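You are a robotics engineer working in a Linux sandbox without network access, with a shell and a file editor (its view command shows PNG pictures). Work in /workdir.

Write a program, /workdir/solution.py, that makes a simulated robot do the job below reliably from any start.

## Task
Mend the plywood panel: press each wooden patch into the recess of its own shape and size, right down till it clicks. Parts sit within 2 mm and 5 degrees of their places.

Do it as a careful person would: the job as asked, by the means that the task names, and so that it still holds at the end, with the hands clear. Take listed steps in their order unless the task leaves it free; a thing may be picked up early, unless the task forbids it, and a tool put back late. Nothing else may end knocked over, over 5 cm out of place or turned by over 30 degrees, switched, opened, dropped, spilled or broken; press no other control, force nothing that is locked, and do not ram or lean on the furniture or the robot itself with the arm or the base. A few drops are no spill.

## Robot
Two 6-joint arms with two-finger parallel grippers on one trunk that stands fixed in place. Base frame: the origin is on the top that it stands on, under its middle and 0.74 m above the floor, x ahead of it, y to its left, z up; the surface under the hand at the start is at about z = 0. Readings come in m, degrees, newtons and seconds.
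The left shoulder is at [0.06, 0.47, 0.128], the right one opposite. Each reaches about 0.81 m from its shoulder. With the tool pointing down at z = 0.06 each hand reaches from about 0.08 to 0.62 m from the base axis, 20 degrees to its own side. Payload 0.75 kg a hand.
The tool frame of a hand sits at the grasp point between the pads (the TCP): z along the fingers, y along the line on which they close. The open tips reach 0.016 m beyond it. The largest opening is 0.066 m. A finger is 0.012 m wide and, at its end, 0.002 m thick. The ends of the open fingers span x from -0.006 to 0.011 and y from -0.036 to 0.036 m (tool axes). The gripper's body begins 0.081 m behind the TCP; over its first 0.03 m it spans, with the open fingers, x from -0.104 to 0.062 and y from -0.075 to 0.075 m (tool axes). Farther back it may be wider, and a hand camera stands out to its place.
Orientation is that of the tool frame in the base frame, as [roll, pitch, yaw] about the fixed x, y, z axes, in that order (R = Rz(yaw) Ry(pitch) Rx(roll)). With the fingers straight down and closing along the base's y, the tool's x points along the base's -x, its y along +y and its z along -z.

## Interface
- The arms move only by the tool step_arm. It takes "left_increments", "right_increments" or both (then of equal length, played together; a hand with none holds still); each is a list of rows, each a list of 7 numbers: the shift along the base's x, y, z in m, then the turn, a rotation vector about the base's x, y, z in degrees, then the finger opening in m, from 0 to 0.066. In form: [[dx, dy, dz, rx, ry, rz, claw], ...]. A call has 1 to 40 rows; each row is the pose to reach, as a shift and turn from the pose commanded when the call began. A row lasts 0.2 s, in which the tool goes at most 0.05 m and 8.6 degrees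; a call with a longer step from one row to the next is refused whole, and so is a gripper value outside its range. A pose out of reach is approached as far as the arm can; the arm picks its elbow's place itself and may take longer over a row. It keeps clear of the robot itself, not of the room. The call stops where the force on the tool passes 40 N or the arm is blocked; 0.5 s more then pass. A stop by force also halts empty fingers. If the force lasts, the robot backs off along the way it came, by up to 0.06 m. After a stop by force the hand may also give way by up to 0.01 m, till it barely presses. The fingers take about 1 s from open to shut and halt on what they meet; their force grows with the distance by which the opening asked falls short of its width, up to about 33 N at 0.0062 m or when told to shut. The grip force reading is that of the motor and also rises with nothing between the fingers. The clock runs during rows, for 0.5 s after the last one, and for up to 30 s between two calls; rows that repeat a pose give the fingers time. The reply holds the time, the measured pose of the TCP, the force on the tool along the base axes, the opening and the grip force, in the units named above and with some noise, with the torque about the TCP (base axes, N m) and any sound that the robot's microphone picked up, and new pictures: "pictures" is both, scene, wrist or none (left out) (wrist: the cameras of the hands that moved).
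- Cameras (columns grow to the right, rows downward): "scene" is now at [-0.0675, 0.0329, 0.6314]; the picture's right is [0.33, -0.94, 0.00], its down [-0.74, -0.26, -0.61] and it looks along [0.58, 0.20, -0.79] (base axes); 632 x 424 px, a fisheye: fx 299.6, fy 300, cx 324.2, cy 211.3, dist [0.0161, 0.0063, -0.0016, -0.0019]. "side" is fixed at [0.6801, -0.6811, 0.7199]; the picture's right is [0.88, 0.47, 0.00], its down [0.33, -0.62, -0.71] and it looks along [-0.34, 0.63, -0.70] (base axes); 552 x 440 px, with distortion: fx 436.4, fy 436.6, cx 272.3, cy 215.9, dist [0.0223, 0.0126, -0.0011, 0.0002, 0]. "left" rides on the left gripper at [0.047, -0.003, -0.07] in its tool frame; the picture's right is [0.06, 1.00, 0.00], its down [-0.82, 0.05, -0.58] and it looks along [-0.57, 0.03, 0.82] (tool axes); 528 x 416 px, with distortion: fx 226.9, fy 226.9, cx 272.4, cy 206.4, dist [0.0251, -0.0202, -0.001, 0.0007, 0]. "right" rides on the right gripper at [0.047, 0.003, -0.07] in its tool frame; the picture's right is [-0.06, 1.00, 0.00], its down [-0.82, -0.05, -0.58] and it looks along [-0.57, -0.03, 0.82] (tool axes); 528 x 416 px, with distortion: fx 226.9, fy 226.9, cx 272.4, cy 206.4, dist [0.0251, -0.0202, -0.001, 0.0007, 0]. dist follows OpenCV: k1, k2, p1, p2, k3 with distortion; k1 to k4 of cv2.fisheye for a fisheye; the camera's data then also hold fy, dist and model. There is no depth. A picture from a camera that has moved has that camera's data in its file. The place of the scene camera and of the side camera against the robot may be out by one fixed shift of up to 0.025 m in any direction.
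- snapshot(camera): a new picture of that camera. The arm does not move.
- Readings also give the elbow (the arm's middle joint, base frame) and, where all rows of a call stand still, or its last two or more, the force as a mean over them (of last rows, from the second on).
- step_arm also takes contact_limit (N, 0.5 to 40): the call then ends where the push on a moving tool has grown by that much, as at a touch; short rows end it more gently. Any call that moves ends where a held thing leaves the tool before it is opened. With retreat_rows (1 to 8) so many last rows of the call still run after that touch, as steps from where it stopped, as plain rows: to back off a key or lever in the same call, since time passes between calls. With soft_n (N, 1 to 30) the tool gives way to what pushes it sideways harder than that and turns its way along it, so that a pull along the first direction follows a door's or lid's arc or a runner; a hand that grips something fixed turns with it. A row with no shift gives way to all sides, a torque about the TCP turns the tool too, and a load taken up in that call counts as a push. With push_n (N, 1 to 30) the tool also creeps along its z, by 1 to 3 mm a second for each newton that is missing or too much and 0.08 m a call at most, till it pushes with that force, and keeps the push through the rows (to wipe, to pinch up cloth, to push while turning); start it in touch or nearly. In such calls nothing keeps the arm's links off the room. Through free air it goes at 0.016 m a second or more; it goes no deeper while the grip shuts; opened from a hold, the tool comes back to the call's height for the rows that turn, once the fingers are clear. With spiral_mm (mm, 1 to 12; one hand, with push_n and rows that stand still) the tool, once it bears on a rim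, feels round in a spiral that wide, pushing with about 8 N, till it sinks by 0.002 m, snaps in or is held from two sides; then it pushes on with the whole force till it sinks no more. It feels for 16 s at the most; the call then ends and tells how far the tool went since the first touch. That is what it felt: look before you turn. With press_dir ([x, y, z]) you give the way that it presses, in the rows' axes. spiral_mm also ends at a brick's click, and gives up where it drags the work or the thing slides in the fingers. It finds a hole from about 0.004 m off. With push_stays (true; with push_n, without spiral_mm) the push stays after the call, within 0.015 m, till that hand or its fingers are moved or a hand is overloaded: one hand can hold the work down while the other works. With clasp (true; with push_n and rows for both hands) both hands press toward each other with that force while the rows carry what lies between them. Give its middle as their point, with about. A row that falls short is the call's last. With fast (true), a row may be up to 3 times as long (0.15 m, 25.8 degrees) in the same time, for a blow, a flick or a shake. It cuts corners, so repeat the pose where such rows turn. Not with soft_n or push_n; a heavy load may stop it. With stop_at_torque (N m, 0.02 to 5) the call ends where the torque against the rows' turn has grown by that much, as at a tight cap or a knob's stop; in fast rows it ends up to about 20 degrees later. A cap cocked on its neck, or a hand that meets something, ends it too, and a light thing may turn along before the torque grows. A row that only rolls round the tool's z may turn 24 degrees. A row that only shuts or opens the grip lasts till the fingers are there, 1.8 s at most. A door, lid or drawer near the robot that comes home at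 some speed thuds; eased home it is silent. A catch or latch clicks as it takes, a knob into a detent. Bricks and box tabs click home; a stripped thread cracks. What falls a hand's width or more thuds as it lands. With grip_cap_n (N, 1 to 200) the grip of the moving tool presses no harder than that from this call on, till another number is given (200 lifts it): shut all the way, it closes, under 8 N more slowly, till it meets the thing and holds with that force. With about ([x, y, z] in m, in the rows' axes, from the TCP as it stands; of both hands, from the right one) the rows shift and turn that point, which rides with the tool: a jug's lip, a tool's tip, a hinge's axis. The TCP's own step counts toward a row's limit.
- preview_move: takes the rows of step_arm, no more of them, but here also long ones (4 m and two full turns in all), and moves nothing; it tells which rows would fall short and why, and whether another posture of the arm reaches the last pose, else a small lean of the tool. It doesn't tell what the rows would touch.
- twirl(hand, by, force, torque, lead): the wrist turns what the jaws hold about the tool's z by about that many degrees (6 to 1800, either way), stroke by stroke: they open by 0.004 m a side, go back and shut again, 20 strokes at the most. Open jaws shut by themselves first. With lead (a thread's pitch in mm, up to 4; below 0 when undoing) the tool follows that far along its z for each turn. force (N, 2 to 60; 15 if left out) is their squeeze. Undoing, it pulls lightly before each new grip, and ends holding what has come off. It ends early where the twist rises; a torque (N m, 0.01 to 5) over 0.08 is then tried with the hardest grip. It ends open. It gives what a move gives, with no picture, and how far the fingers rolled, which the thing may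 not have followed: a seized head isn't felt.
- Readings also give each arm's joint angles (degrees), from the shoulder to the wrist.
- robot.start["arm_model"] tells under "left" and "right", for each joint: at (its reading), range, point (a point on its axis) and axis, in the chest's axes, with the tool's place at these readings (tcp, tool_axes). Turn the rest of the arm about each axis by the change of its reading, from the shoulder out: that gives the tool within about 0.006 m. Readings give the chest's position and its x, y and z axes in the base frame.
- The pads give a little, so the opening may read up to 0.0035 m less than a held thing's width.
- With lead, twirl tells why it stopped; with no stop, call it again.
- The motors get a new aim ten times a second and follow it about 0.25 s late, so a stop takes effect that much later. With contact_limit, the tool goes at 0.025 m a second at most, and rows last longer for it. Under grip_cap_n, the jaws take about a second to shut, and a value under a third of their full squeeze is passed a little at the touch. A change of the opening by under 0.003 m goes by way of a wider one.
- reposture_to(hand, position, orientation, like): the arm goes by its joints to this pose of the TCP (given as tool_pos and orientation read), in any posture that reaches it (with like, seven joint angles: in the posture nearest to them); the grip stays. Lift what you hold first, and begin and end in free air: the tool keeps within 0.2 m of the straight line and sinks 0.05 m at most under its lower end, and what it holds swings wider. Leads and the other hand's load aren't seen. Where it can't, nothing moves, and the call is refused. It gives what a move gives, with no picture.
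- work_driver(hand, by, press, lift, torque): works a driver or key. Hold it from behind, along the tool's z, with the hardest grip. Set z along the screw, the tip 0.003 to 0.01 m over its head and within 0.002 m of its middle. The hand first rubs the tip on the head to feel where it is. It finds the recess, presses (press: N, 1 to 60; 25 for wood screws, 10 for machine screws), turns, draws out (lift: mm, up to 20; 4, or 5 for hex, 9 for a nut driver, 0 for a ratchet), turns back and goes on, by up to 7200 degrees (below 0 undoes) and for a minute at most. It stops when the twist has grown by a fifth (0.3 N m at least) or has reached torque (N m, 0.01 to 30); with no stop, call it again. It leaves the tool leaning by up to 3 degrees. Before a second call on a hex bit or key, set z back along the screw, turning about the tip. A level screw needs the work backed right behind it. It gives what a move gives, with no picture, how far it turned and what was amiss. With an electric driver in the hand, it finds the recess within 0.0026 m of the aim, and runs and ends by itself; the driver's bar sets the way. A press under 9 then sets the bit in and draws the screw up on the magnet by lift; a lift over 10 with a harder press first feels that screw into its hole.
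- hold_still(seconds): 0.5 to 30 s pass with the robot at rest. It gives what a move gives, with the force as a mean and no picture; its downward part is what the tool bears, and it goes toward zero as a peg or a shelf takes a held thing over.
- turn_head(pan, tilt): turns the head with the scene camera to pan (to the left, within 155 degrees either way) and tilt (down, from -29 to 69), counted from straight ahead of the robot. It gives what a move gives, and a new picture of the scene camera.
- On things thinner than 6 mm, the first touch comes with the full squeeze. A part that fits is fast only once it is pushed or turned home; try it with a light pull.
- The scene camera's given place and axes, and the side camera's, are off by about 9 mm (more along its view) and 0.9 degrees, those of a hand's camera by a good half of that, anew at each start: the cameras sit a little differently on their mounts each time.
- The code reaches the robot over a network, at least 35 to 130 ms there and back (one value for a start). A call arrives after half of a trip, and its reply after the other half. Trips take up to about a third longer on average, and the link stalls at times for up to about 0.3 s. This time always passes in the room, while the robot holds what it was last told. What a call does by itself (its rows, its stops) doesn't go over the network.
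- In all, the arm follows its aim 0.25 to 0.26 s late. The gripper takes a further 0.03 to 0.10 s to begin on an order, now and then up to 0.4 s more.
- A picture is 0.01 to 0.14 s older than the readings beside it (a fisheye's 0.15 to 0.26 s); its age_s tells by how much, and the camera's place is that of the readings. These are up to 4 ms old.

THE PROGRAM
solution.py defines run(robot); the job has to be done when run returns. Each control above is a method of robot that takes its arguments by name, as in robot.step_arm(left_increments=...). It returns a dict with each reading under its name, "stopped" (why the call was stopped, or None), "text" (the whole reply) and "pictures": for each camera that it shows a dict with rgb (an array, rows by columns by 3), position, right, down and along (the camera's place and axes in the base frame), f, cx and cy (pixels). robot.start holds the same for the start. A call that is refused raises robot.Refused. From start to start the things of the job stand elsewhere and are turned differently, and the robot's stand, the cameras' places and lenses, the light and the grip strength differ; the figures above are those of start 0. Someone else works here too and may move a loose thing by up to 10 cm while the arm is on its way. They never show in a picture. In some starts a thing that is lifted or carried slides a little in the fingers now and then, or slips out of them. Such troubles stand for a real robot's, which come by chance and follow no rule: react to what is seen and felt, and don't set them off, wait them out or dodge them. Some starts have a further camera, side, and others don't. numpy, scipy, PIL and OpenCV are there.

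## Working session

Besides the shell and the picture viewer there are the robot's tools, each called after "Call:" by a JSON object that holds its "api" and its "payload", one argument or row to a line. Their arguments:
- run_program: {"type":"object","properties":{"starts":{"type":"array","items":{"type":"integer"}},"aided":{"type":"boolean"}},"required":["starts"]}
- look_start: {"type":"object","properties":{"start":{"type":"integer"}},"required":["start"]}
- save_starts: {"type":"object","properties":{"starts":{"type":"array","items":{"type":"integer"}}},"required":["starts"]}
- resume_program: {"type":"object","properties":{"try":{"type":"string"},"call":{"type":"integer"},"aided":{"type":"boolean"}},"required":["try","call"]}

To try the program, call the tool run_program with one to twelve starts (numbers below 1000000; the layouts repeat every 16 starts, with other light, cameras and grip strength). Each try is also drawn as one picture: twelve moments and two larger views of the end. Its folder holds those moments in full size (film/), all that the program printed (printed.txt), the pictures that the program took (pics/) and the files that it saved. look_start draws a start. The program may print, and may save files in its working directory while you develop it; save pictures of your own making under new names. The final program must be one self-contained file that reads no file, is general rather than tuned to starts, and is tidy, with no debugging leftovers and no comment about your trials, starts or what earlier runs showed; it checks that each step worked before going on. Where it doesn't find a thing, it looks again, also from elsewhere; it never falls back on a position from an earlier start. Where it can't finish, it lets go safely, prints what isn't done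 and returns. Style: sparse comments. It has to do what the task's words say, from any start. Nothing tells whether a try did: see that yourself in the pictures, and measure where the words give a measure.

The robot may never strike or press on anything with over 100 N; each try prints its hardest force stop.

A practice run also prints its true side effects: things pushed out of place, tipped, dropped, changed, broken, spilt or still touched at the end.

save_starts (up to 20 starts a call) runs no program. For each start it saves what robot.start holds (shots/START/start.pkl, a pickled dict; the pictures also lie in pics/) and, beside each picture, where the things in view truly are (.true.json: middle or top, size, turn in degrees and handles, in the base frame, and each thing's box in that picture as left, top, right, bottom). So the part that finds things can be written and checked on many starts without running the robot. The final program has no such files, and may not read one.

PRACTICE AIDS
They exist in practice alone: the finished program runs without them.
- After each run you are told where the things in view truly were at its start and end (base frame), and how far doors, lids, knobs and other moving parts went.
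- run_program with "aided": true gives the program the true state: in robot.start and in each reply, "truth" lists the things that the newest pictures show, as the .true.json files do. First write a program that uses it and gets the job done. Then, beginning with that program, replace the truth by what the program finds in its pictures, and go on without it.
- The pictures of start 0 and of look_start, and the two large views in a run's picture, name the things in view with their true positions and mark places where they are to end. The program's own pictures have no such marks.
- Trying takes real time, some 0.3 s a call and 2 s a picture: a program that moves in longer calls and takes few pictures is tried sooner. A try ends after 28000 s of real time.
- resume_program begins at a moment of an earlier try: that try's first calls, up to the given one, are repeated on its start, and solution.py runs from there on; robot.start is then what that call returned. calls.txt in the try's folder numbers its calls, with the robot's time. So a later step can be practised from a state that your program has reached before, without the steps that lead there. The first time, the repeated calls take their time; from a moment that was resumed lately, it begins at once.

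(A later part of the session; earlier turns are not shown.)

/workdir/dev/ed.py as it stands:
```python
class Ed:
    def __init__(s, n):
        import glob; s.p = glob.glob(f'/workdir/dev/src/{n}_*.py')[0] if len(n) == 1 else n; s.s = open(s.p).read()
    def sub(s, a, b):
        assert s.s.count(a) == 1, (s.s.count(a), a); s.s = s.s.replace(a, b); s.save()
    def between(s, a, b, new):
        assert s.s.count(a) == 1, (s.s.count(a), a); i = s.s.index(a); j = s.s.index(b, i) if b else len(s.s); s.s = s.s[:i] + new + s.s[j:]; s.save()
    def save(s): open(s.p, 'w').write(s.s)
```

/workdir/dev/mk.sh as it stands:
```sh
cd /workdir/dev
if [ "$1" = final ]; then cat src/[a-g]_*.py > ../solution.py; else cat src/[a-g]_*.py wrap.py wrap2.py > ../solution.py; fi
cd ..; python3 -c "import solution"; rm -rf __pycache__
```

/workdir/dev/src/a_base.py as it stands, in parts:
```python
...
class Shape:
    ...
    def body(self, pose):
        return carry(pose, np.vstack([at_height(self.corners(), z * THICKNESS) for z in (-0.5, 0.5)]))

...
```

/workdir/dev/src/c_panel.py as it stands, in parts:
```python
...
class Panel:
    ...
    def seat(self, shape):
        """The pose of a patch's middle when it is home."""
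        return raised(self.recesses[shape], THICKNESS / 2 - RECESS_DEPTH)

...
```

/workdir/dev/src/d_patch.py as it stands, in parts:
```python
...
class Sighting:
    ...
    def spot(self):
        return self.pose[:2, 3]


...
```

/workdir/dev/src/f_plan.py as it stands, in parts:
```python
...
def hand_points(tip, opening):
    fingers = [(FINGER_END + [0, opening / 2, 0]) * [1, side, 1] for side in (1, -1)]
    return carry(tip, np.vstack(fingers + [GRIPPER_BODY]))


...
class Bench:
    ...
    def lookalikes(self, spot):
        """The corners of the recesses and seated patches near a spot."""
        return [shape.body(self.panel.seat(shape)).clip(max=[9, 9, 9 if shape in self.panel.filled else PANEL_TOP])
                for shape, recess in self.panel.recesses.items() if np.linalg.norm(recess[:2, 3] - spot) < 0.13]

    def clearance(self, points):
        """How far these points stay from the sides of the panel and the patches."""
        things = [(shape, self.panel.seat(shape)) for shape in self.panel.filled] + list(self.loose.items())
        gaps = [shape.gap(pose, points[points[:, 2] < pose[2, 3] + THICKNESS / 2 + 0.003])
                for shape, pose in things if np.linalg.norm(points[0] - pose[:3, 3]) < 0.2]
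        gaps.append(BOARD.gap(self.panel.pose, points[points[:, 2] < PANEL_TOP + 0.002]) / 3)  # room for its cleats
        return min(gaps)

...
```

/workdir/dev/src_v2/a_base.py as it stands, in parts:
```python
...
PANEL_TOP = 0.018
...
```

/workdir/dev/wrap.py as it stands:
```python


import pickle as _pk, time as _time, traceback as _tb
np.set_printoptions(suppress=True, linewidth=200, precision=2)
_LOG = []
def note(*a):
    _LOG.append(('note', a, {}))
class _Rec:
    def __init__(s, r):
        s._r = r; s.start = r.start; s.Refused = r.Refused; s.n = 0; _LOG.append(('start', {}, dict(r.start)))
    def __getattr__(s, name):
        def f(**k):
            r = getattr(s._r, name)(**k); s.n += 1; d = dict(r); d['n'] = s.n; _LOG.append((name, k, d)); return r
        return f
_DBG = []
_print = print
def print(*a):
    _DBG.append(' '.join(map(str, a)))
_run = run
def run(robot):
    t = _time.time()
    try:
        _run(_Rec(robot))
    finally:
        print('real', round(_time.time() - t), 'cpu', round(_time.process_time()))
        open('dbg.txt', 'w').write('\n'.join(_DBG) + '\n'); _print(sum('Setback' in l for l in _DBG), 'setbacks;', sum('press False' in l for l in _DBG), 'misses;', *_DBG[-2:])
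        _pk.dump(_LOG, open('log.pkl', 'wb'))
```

```bash
cd /workdir/dev; cat > /tmp/e1.py <<'EOF'
from ed import Ed
f = Ed('f')
f.sub("if hand_points(tip, openings[-1])[:, 2].min() < 0.002 or not arm", "if not arm")
f.sub('''                room = [min(self.clearance(hand_points(tip, opening)), 0.008) for opening in openings]
''', '''                hands = [hand_points(tip, opening) for opening in openings]
                room = [min(self.clearance(points), 0.008) * (points[:, 2].min() > 0.002) for points in hands]
''')
f.between("    def lookalikes(", "    def clearance(", "")
c = Ed('c')
c.sub('''    def distance(self, spots):''', '''    def features(self, spot):
        """The corners of each recess or seated patch near a spot."""
        for shape, recess in self.recesses.items():
            if np.linalg.norm(recess[:2, 3] - spot) < 0.13:
                corners = shape.body(self.seat(shape))
                if shape not in self.filled:
                    corners[:, 2] = np.minimum(corners[:, 2], PANEL_TOP)
                yield corners

    def distance(self, spots):''')
g = Ed('g')
g.sub("self.bench.lookalikes(", "self.panel.features(")
EOF
python3 - < /tmp/e1.py; sh mk.sh
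```

```text
(no output)
```

Call:
{"api": "run_program", "payload": {
  "starts": [19,21,38,40,42,43,44,45,31,20,25,17],
  "aided": true
}}

```text
start 19: the program ran to its end; ended at 646 s after 416 calls; force stops 0; side effects: none; picture: runs/014_start19/film.png
truly, at the start (base frame, m): large boat patch middle [0.425, -0.566, 0.008], turned -175.0 degrees; small round patch middle [0.156, -0.38, 0.008], turned 176.0 degrees; small butterfly patch middle [0.198, 0.394, 0.008], turned -29.0 degrees; tiny boat patch middle [0.232, 0.239, 0.008], turned -25.0 degrees; large round patch middle [0.409, 0.283, 0.008], turned -20.0 degrees; medium round patch middle [0.332, -0.591, 0.008], turned 14.0 degrees; small boat patch middle [0.353, -0.42, 0.008], turned 140.0 degrees; medium boat patch middle [0.578, 0.186, 0.008], turned -106.0 degrees; large butterfly patch middle [0.413, 0.2, 0.008], turned -151.0 degrees; plywood panel middle [0.35, -0.13, 0.009], turned -90.0 degrees
truly, at the end (base frame, m): large boat patch middle [0.403, 0.033, 0.02], turned -90.0 degrees; small round patch middle [0.428, -0.071, 0.02], turned -173.0 degrees; small butterfly patch middle [0.39, -0.157, 0.02], turned -90.0 degrees; tiny boat patch middle [0.432, -0.24, 0.02], turned -90.0 degrees; large round patch middle [0.392, -0.317, 0.02], turned -116.0 degrees; medium round patch middle [0.285, 0.057, 0.02], turned 159.0 degrees; small boat patch middle [0.314, -0.041, 0.02], turned -90.0 degrees; medium boat patch middle [0.28, -0.154, 0.02], turned -90.0 degrees; large butterfly patch middle [0.298, -0.281, 0.02], turned 90.0 degrees; plywood panel middle [0.35, -0.129, 0.009], turned -90.0 degrees
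0 setbacks; 1 misses; All patches have clicked into their recesses. real 685 cpu 23

start 21: the program ran to its end; ended at 615 s after 393 calls; force stops 0; side effects: none; picture: runs/014_start21/film.png
truly, at the start (base frame, m): large boat patch middle [0.506, -0.411, 0.008], turned 10.0 degrees; small round patch middle [0.227, -0.395, 0.008], turned 80.0 degrees; small butterfly patch middle [0.217, 0.266, 0.008], turned -154.0 degrees; tiny boat patch middle [0.206, 0.144, 0.008], turned -96.0 degrees; large round patch middle [0.413, 0.306, 0.008], turned 66.0 degrees; medium round patch middle [0.295, -0.525, 0.008], turned 20.0 degrees; small boat patch middle [0.285, -0.418, 0.008], turned -90.0 degrees; medium boat patch middle [0.513, 0.285, 0.008], turned 44.0 degrees; large butterfly patch middle [0.394, 0.207, 0.008], turned -93.0 degrees; plywood panel middle [0.35, -0.13, 0.009], turned -90.0 degrees
truly, at the end (base frame, m): large boat patch middle [0.402, 0.032, 0.02], turned 90.0 degrees; small round patch middle [0.428, -0.072, 0.02], turned 115.0 degrees; small butterfly patch middle [0.39, -0.158, 0.02], turned 90.0 degrees; tiny boat patch middle [0.432, -0.24, 0.02], turned -90.0 degrees; large round patch middle [0.392, -0.318, 0.02], turned -51.0 degrees; medium round patch middle [0.284, 0.056, 0.02], turned 98.0 degrees; small boat patch middle [0.314, -0.042, 0.02], turned -90.0 degrees; medium boat patch middle [0.28, -0.155, 0.02], turned -90.0 degrees; large butterfly patch middle [0.298, -0.282, 0.02], turned -90.0 degrees; plywood panel middle [0.35, -0.13, 0.009], turned -90.0 degrees
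1 setbacks; 0 misses; All patches have clicked into their recesses. real 640 cpu 23

start 38: the program ran to its end; ended at 603 s after 370 calls; force stops 0; side effects: none; picture: runs/014_start38/film.png
truly, at the start (base frame, m): large boat patch middle [0.629, -0.389, 0.008], turned -21.0 degrees; small round patch middle [0.185, -0.447, 0.008], turned 127.0 degrees; small butterfly patch middle [0.256, 0.414, 0.008], turned -156.0 degrees; tiny boat patch middle [0.192, 0.176, 0.008], turned 99.0 degrees; large round patch middle [0.507, 0.247, 0.008], turned -146.0 degrees; medium round patch middle [0.496, -0.569, 0.008], turned 39.0 degrees; small boat patch middle [0.526, -0.413, 0.008], turned 22.0 degrees; medium boat patch middle [0.62, 0.12, 0.008], turned -140.0 degrees; large butterfly patch middle [0.366, 0.277, 0.008], turned -87.0 degrees; plywood panel middle [0.35, -0.13, 0.009], turned -90.0 degrees
truly, at the end (base frame, m): large boat patch middle [0.402, 0.032, 0.02], turned 90.0 degrees; small round patch middle [0.428, -0.072, 0.02], turned -126.0 degrees; small butterfly patch middle [0.39, -0.158, 0.02], turned 90.0 degrees; tiny boat patch middle [0.432, -0.24, 0.02], turned 90.0 degrees; large round patch middle [0.392, -0.318, 0.02], turned 99.0 degrees; medium round patch middle [0.284, 0.056, 0.02], turned 107.0 degrees; small boat patch middle [0.314, -0.042, 0.02], turned 90.0 degrees; medium boat patch middle [0.28, -0.155, 0.02], turned 90.0 degrees; large butterfly patch middle [0.298, -0.282, 0.02], turned -90.0 degrees; plywood panel middle [0.35, -0.13, 0.009], turned -90.0 degrees
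0 setbacks; 0 misses; All patches have clicked into their recesses. real 620 cpu 22

start 40: the program ran to its end; ended at 603 s after 398 calls; force stops 0; side effects: none; picture: runs/014_start40/film.png
truly, at the start (base frame, m): large boat patch middle [0.371, -0.398, 0.008], turned 7.0 degrees; small round patch middle [0.228, -0.353, 0.008], turned -89.0 degrees; small butterfly patch middle [0.204, 0.407, 0.008], turned -49.0 degrees; tiny boat patch middle [0.129, 0.293, 0.008], turned -91.0 degrees; large round patch middle [0.331, 0.314, 0.008], turned 174.0 degrees; medium round patch middle [0.486, -0.527, 0.008], turned -101.0 degrees; small boat patch middle [0.141, -0.357, 0.008], turned -112.0 degrees; medium boat patch middle [0.471, 0.343, 0.008], turned 155.0 degrees; large butterfly patch middle [0.238, 0.289, 0.008], turned 134.0 degrees; plywood panel middle [0.3, -0.03, 0.009], turned -90.0 degrees
truly, at the end (base frame, m): large boat patch middle [0.352, 0.132, 0.02], turned 90.0 degrees; small butterfly patch middle [0.34, -0.058, 0.02], turned -90.0 degrees; tiny boat patch middle [0.382, -0.14, 0.02], turned -89.0 degrees; large round patch middle [0.342, -0.218, 0.02], turned 86.0 degrees; medium round patch middle [0.234, 0.156, 0.02], turned 13.0 degrees; small boat patch middle [0.264, 0.058, 0.02], turned 90.0 degrees; medium boat patch middle [0.23, -0.055, 0.02], turned 90.0 degrees; large butterfly patch middle [0.248, -0.182, 0.02], turned 90.0 degrees; taped trimmings bundle middle [0.66, -0.55, 0.02], turned -89.0 degrees
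0 setbacks; 0 misses; All patches have clicked into their recesses. real 662 cpu 23

start 42: the program ran to its end; ended at 635 s after 406 calls; force stops 0; side effects: none; picture: runs/014_start42/film.png
truly, at the start (base frame, m): large boat patch middle [0.567, -0.339, 0.008], turned 90.0 degrees; small round patch middle [0.177, -0.503, 0.008], turned 164.0 degrees; small butterfly patch middle [0.236, 0.362, 0.008], turned 164.0 degrees; tiny boat patch middle [0.096, 0.191, 0.008], turned -30.0 degrees; large round patch middle [0.392, 0.366, 0.008], turned -38.0 degrees; medium round patch middle [0.279, -0.48, 0.008], turned -156.0 degrees; small boat patch middle [0.346, -0.405, 0.008], turned -94.0 degrees; medium boat patch middle [0.594, 0.251, 0.008], turned 147.0 degrees; large butterfly patch middle [0.386, 0.245, 0.008], turned -143.0 degrees; plywood panel middle [0.3, -0.08, 0.009], turned -90.0 degrees
truly, at the end (base frame, m): large boat patch middle [0.352, 0.081, 0.02], turned 90.0 degrees; small round patch middle [0.378, -0.023, 0.02], turned 177.0 degrees; small butterfly patch middle [0.34, -0.109, 0.02], turned 90.0 degrees; tiny boat patch middle [0.382, -0.191, 0.02], turned -90.0 degrees; large round patch middle [0.342, -0.269, 0.02], turned -141.0 degrees; medium round patch middle [0.234, 0.105, 0.02], turned -53.0 degrees; small boat patch middle [0.264, 0.007, 0.02], turned -91.0 degrees; medium boat patch middle [0.23, -0.106, 0.02], turned 90.0 degrees; large butterfly patch middle [0.248, -0.233, 0.02], turned 90.0 degrees; taped trimmings bundle middle [0.66, -0.6, 0.02], turned -89.0 degrees; plywood panel middle [0.3, -0.081, 0.009], turned -90.0 degrees
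1 setbacks; 0 misses; All patches have clicked into their recesses. real 661 cpu 23

start 43: the program ran to its end; ended at 621 s after 413 calls; force stops 0; side effects: none; picture: runs/014_start43/film.png
truly, at the start (base frame, m): large boat patch middle [0.568, -0.249, 0.008], turned 135.0 degrees; small round patch middle [0.151, -0.265, 0.008], turned -82.0 degrees; small butterfly patch middle [0.26, 0.438, 0.008], turned 102.0 degrees; tiny boat patch middle [0.253, 0.312, 0.008], turned 136.0 degrees; large round patch middle [0.441, 0.384, 0.008], turned 177.0 degrees; medium round patch middle [0.358, -0.502, 0.008], turned -107.0 degrees; small boat patch middle [0.319, -0.384, 0.008], turned 94.0 degrees; medium boat patch middle [0.527, 0.26, 0.008], turned -2.0 degrees; large butterfly patch middle [0.358, 0.306, 0.008], turned 116.0 degrees; plywood panel middle [0.3, -0.03, 0.009], turned -90.0 degrees
truly, at the end (base frame, m): large boat patch middle [0.352, 0.132, 0.02], turned -90.0 degrees; small round patch middle [0.378, 0.028, 0.02], turned -44.0 degrees; small butterfly patch middle [0.34, -0.058, 0.02], turned 90.0 degrees; tiny boat patch middle [0.381, -0.14, 0.02], turned 90.0 degrees; large round patch middle [0.341, -0.218, 0.02], turned 84.0 degrees; medium round patch middle [0.234, 0.156, 0.02], turned -1.0 degrees; small boat patch middle [0.264, 0.058, 0.02], turned 90.0 degrees; medium boat patch middle [0.23, -0.055, 0.02], turned -90.0 degrees; large butterfly patch middle [0.247, -0.182, 0.02], turned 90.0 degrees; taped trimmings bundle middle [0.66, -0.55, 0.02], turned -89.0 degrees
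0 setbacks; 0 misses; All patches have clicked into their recesses. real 642 cpu 23

start 44: the program ran to its end; ended at 620 s after 415 calls; force stops 0; side effects: none; picture: runs/014_start44/film.png
truly, at the start (base frame, m): large boat patch middle [0.447, -0.328, 0.008], turned -172.0 degrees; small round patch middle [0.108, -0.344, 0.008], turned 176.0 degrees; small butterfly patch middle [0.337, 0.425, 0.008], turned 36.0 degrees; tiny boat patch middle [0.151, 0.142, 0.008], turned -67.0 degrees; large round patch middle [0.355, 0.319, 0.008], turned -40.0 degrees; medium round patch middle [0.443, -0.446, 0.008], turned 56.0 degrees; small boat patch middle [0.3, -0.338, 0.008], turned 159.0 degrees; medium boat patch middle [0.478, 0.271, 0.008], turned 136.0 degrees; large butterfly patch middle [0.552, 0.144, 0.008], turned 179.0 degrees; plywood panel middle [0.35, -0.03, 0.009], turned -90.0 degrees
truly, at the end (base frame, m): large boat patch middle [0.402, 0.132, 0.02], turned -90.0 degrees; small round patch middle [0.428, 0.028, 0.02], turned -157.0 degrees; small butterfly patch middle [0.39, -0.058, 0.02], turned -90.0 degrees; tiny boat patch middle [0.432, -0.14, 0.02], turned -90.0 degrees; large round patch middle [0.392, -0.218, 0.02], turned -119.0 degrees; medium round patch middle [0.284, 0.156, 0.02], turned 164.0 degrees; small boat patch middle [0.314, 0.058, 0.02], turned -90.0 degrees; medium boat patch middle [0.28, -0.055, 0.02], turned 90.0 degrees; large butterfly patch middle [0.298, -0.182, 0.02], turned 90.0 degrees
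0 setbacks; 0 misses; All patches have clicked into their recesses. real 642 cpu 23

start 45: the program ran to its end; ended at 593 s after 382 calls; force stops 0; side effects: none; picture: runs/014_start45/film.png
truly, at the start (base frame, m): large boat patch middle [0.465, -0.43, 0.008], turned -62.0 degrees; small round patch middle [0.189, -0.519, 0.008], turned 41.0 degrees; small butterfly patch middle [0.312, 0.248, 0.008], turned -66.0 degrees; tiny boat patch middle [0.167, 0.151, 0.008], turned -117.0 degrees; large round patch middle [0.397, 0.319, 0.008], turned -13.0 degrees; medium round patch middle [0.286, -0.413, 0.008], turned -115.0 degrees; small boat patch middle [0.387, -0.447, 0.008], turned 108.0 degrees; medium boat patch middle [0.526, 0.241, 0.008], turned 100.0 degrees; large butterfly patch middle [0.394, 0.214, 0.008], turned -11.0 degrees; plywood panel middle [0.35, -0.13, 0.009], turned -90.0 degrees
truly, at the end (base frame, m): large boat patch middle [0.402, 0.031, 0.02], turned 90.0 degrees; small round patch middle [0.427, -0.073, 0.02], turned 103.0 degrees; small butterfly patch middle [0.389, -0.159, 0.02], turned -90.0 degrees; tiny boat patch middle [0.431, -0.241, 0.02], turned -90.0 degrees; large round patch middle [0.391, -0.319, 0.02], turned -131.0 degrees; medium round patch middle [0.284, 0.056, 0.02], turned -68.0 degrees; small boat patch middle [0.314, -0.043, 0.02], turned -90.0 degrees; medium boat patch middle [0.279, -0.155, 0.02], turned 90.0 degrees; large butterfly patch middle [0.297, -0.282, 0.02], turned -90.0 degrees; plywood panel middle [0.349, -0.131, 0.009], turned -90.0 degrees
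1 setbacks; 0 misses; All patches have clicked into their recesses. real 626 cpu 23

start 31: the program ran to its end; ended at 653 s after 409 calls; force stops 0; side effects: none; picture: runs/014_start31/film.png
truly, at the start (base frame, m): large boat patch middle [0.454, -0.414, 0.008], turned -102.0 degrees; small round patch middle [0.288, -0.365, 0.008], turned -50.0 degrees; small butterfly patch middle [0.164, 0.353, 0.008], turned -58.0 degrees; tiny boat patch middle [0.146, 0.146, 0.008], turned 149.0 degrees; large round patch middle [0.452, 0.228, 0.008], turned -97.0 degrees; medium round patch middle [0.424, -0.529, 0.008], turned -82.0 degrees; small boat patch middle [0.371, -0.393, 0.008], turned 32.0 degrees; medium boat patch middle [0.595, 0.23, 0.008], turned -113.0 degrees; large butterfly patch middle [0.375, 0.258, 0.008], turned 68.0 degrees; plywood panel middle [0.35, -0.08, 0.009], turned -90.0 degrees
truly, at the end (base frame, m): large boat patch middle [0.402, 0.082, 0.02], turned -90.0 degrees; small round patch middle [0.428, -0.022, 0.02], turned -15.0 degrees; small butterfly patch middle [0.39, -0.108, 0.02], turned -90.0 degrees; tiny boat patch middle [0.432, -0.19, 0.02], turned 90.0 degrees; large round patch middle [0.392, -0.268, 0.02], turned 167.0 degrees; medium round patch middle [0.284, 0.106, 0.02], turned 9.0 degrees; small boat patch middle [0.314, 0.008, 0.02], turned 90.0 degrees; medium boat patch middle [0.28, -0.105, 0.02], turned -90.0 degrees; large butterfly patch middle [0.298, -0.232, 0.02], turned 90.0 degrees
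0 setbacks; 1 misses; All patches have clicked into their recesses. real 678 cpu 23

start 20: the program ran to its end; ended at 634 s after 406 calls; force stops 0; side effects: none; picture: runs/014_start20/film.png
truly, at the start (base frame, m): large boat patch middle [0.484, -0.417, 0.008], turned -16.0 degrees; small round patch middle [0.19, -0.394, 0.008], turned 59.0 degrees; small butterfly patch middle [0.183, 0.337, 0.008], turned 21.0 degrees; tiny boat patch middle [0.074, 0.143, 0.008], turned -80.0 degrees; large round patch middle [0.399, 0.319, 0.008], turned -155.0 degrees; medium round patch middle [0.281, -0.486, 0.008], turned -114.0 degrees; small boat patch middle [0.314, -0.386, 0.008], turned 161.0 degrees; medium boat patch middle [0.476, 0.178, 0.008], turned -118.0 degrees; large butterfly patch middle [0.356, 0.225, 0.008], turned -6.0 degrees; plywood panel middle [0.3, -0.08, 0.009], turned -90.0 degrees
truly, at the end (base frame, m): large boat patch middle [0.351, 0.082, 0.02], turned 90.0 degrees; small round patch middle [0.377, -0.022, 0.02], turned 89.0 degrees; small butterfly patch middle [0.339, -0.108, 0.02], turned -90.0 degrees; tiny boat patch middle [0.382, -0.19, 0.02], turned -91.0 degrees; large round patch middle [0.342, -0.268, 0.02], turned 108.0 degrees; medium round patch middle [0.233, 0.106, 0.02], turned 2.0 degrees; small boat patch middle [0.264, 0.008, 0.02], turned -90.0 degrees; medium boat patch middle [0.229, -0.105, 0.02], turned -90.0 degrees; large butterfly patch middle [0.248, -0.232, 0.02], turned -90.0 degrees; taped trimmings bundle middle [0.66, -0.6, 0.02], turned -89.0 degrees
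1 setbacks; 0 misses; All patches have clicked into their recesses. real 656 cpu 23

start 25: the program ran to its end; ended at 642 s after 402 calls; force stops 0; side effects: none; picture: runs/014_start25/film.png
truly, at the start (base frame, m): large boat patch middle [0.53, -0.326, 0.008], turned -167.0 degrees; small round patch middle [0.209, -0.412, 0.008], turned 1.0 degrees; small butterfly patch middle [0.281, 0.285, 0.008], turned -180.0 degrees; tiny boat patch middle [0.211, 0.211, 0.008], turned -178.0 degrees; large round patch middle [0.36, 0.371, 0.008], turned 153.0 degrees; medium round patch middle [0.385, -0.606, 0.008], turned 129.0 degrees; small boat patch middle [0.421, -0.437, 0.008], turned 5.0 degrees; medium boat patch middle [0.508, 0.247, 0.008], turned -65.0 degrees; large butterfly patch middle [0.328, 0.193, 0.008], turned 69.0 degrees; plywood panel middle [0.3, -0.13, 0.009], turned -90.0 degrees
truly, at the end (base frame, m): large boat patch middle [0.353, 0.033, 0.02], turned 90.0 degrees; small round patch middle [0.378, -0.071, 0.02], turned 32.0 degrees; small butterfly patch middle [0.34, -0.157, 0.02], turned 90.0 degrees; tiny boat patch middle [0.382, -0.239, 0.02], turned 90.0 degrees; large round patch middle [0.342, -0.317, 0.02], turned 35.0 degrees; medium round patch middle [0.235, 0.057, 0.02], turned -142.0 degrees; small boat patch middle [0.265, -0.041, 0.02], turned 90.0 degrees; medium boat patch middle [0.23, -0.154, 0.02], turned -90.0 degrees; large butterfly patch middle [0.248, -0.281, 0.02], turned 90.0 degrees; plywood panel middle [0.3, -0.129, 0.009], turned -90.0 degrees
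4 setbacks; 0 misses; All patches have clicked into their recesses. real 684 cpu 28

start 17: the program ran to its end; ended at 657 s after 432 calls; force stops 0; side effects: none; picture: runs/014_start17/film.png
truly, at the start (base frame, m): large boat patch middle [0.524, -0.346, 0.008], turned -51.0 degrees; small round patch middle [0.221, -0.409, 0.008], turned -159.0 degrees; small butterfly patch middle [0.337, 0.427, 0.008], turned 37.0 degrees; tiny boat patch middle [0.185, 0.358, 0.008], turned 178.0 degrees; large round patch middle [0.508, 0.395, 0.008], turned 80.0 degrees; medium round patch middle [0.386, -0.532, 0.008], turned 56.0 degrees; small boat patch middle [0.389, -0.382, 0.008], turned 97.0 degrees; medium boat patch middle [0.562, 0.246, 0.008], turned -178.0 degrees; large butterfly patch middle [0.309, 0.32, 0.008], turned -30.0 degrees; plywood panel middle [0.3, -0.03, 0.009], turned -90.0 degrees
truly, at the end (base frame, m): large boat patch middle [0.352, 0.131, 0.02], turned 90.0 degrees; small round patch middle [0.378, 0.027, 0.02], turned -54.0 degrees; small butterfly patch middle [0.34, -0.059, 0.02], turned -90.0 degrees; tiny boat patch middle [0.382, -0.141, 0.02], turned 91.0 degrees; large round patch middle [0.342, -0.219, 0.02], turned -28.0 degrees; medium round patch middle [0.234, 0.155, 0.02], turned 160.0 degrees; small boat patch middle [0.264, 0.057, 0.02], turned 90.0 degrees; medium boat patch middle [0.23, -0.056, 0.02], turned 90.0 degrees; large butterfly patch middle [0.248, -0.183, 0.02], turned -90.0 degrees; taped trimmings bundle middle [0.66, -0.55, 0.02], turned -89.0 degrees
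2 setbacks; 0 misses; All patches have clicked into their recesses. real 711 cpu 25
```

```bash
cd /workdir/runs; for d in 014*; do grep -h -B4 -A3 -E "Setback" $d/dbg.txt | grep -v "grasp" | cut -c1-140 | sed "s/^/${d#014_start} /"; done; ls 014_start40/film
```

```text
17   [80] seen medium boat 0.82
17     [84] settle True 3 [ 0.7   0.01  0.64 -0.44 -0.22  0.03]
17 Setback with the medium boat patch: the fingers are not round it
17 [89] t=151.4 == medium boat
17   [91] seen 
17 --
17     [153] settle True 4 [ 0.29  0.    0.34 -0.05 -0.23  0.1 ]
17   [155] shut 0.0224 seen 0.9 [ -3.7   0.5  -1.5   0.3  -0.  179.9] z 8.0
17   [157] grip [-3.2  0.  -1.3  0.2 -0.   1. ] [0.75, 0.76, 0.76]  0.0224 T[0.309, 0.32, 0.047] yaw -29.0 tilt 0
17   [159] rest [115.  -60.    7.5   0.    0.  -83.3] 0.0s
17 Setback with the large butterfly patch: stopped in row 10 (left hand): the held thing left the tool; the commanded pose is now the measured 
17 [164] t=262.4 == large butterfly
17   [166] seen large butterfly 0.72
20   [122] seen small boat 0.90
20     [128] settle True 5 [ 1.37  0.24  0.78  0.03 -0.79  0.38]
20 Setback with the small boat patch: the fingers are not round it
20 [133] t=220.5 == small boat
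20   [135] seen small boat 0.72
21   [61] seen tiny boat 0.91
21     [63] settle True 1 [-0.37  0.24  0.32  0.05  0.07 -0.1 ]
21 Setback with the tiny boat patch: the fingers are not round it
21 [68] t=131.6 == tiny boat
21   [70] seen tiny boat 0.81
25     [95] settle True 2 [ 0.14  1.15  0.41  1.03 -0.5  -0.25]
25   [97] shut 0.0223 seen 0.88 [-3.4 -0.6 -2.3  1.1 -0.7  0.2] z 6.9
25   [99] grip [-3.7  0.2 -2.   1.2 -0.6  0.4] [0.71, 0.74, 0.74]  0.0223 T[0.129, -0.056, 0.048] yaw 97.0 tilt 0
25 Setback with the large butterfly patch: stopped in row 10 (right hand): the held thing left the tool; the commanded pose is now the measured
25 [101] t=177.6 == large butterfly
25   [103] seen 
25   [105] TILTED 0.57 [ 247.5 -287.1   14.8   19.1  -10.4   91.1] T[0.115, -0.138, 0.008] yaw 105.0 tilt 180
25 Setback with the large butterfly patch: no hand can get at it
25 [107] t=188.0 == small boat
25   [109] seen small boat 0.85
25 --
25   [336] seen medium round 0.95
25     [338] settle True 1 [-0.81 -0.6  -0.43 -0.12 -0.06  0.19]
25 Setback with the medium round patch: the fingers are not round it
25 [343] t=551.6 == medium round
25   [345] seen 
25   [347] TILTED 0.45 [ 357.9 -519.8    8.5   -0.     0.1   -2.5] T[0.358, -0.514, 0.008] yaw 136.0 tilt 0
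25 Setback with the medium round patch: it is not where it was seen
25 [349] t=559.2 == large butterfly
25   [352] seen large butterfly 0.96
42   [151] seen large butterfly 0.94
42     [153] settle True 1 [ 0.15  0.75  0.06  0.19  0.06 -0.12]
42 Setback with the large butterfly patch: the fingers are not round it
42 [158] t=262.0 == large butterfly
42   [160] seen 
45   [189] seen small boat 0.89
45     [191] settle True 1 [-0.6  -0.62  0.65  0.24  0.18 -0.35]
45 Setback with the small boat patch: the fingers are not round it
45 [196] t=317.7 == small boat
45   [198] seen small boat 0.93
00_0s.png
01_38s.png
02_65s.png
03_95s.png
04_137s.png
05_161s.png
06_224s.png
07_278s.png
08_377s.png
09_496s.png
10_541s.png
11_603s.png
```

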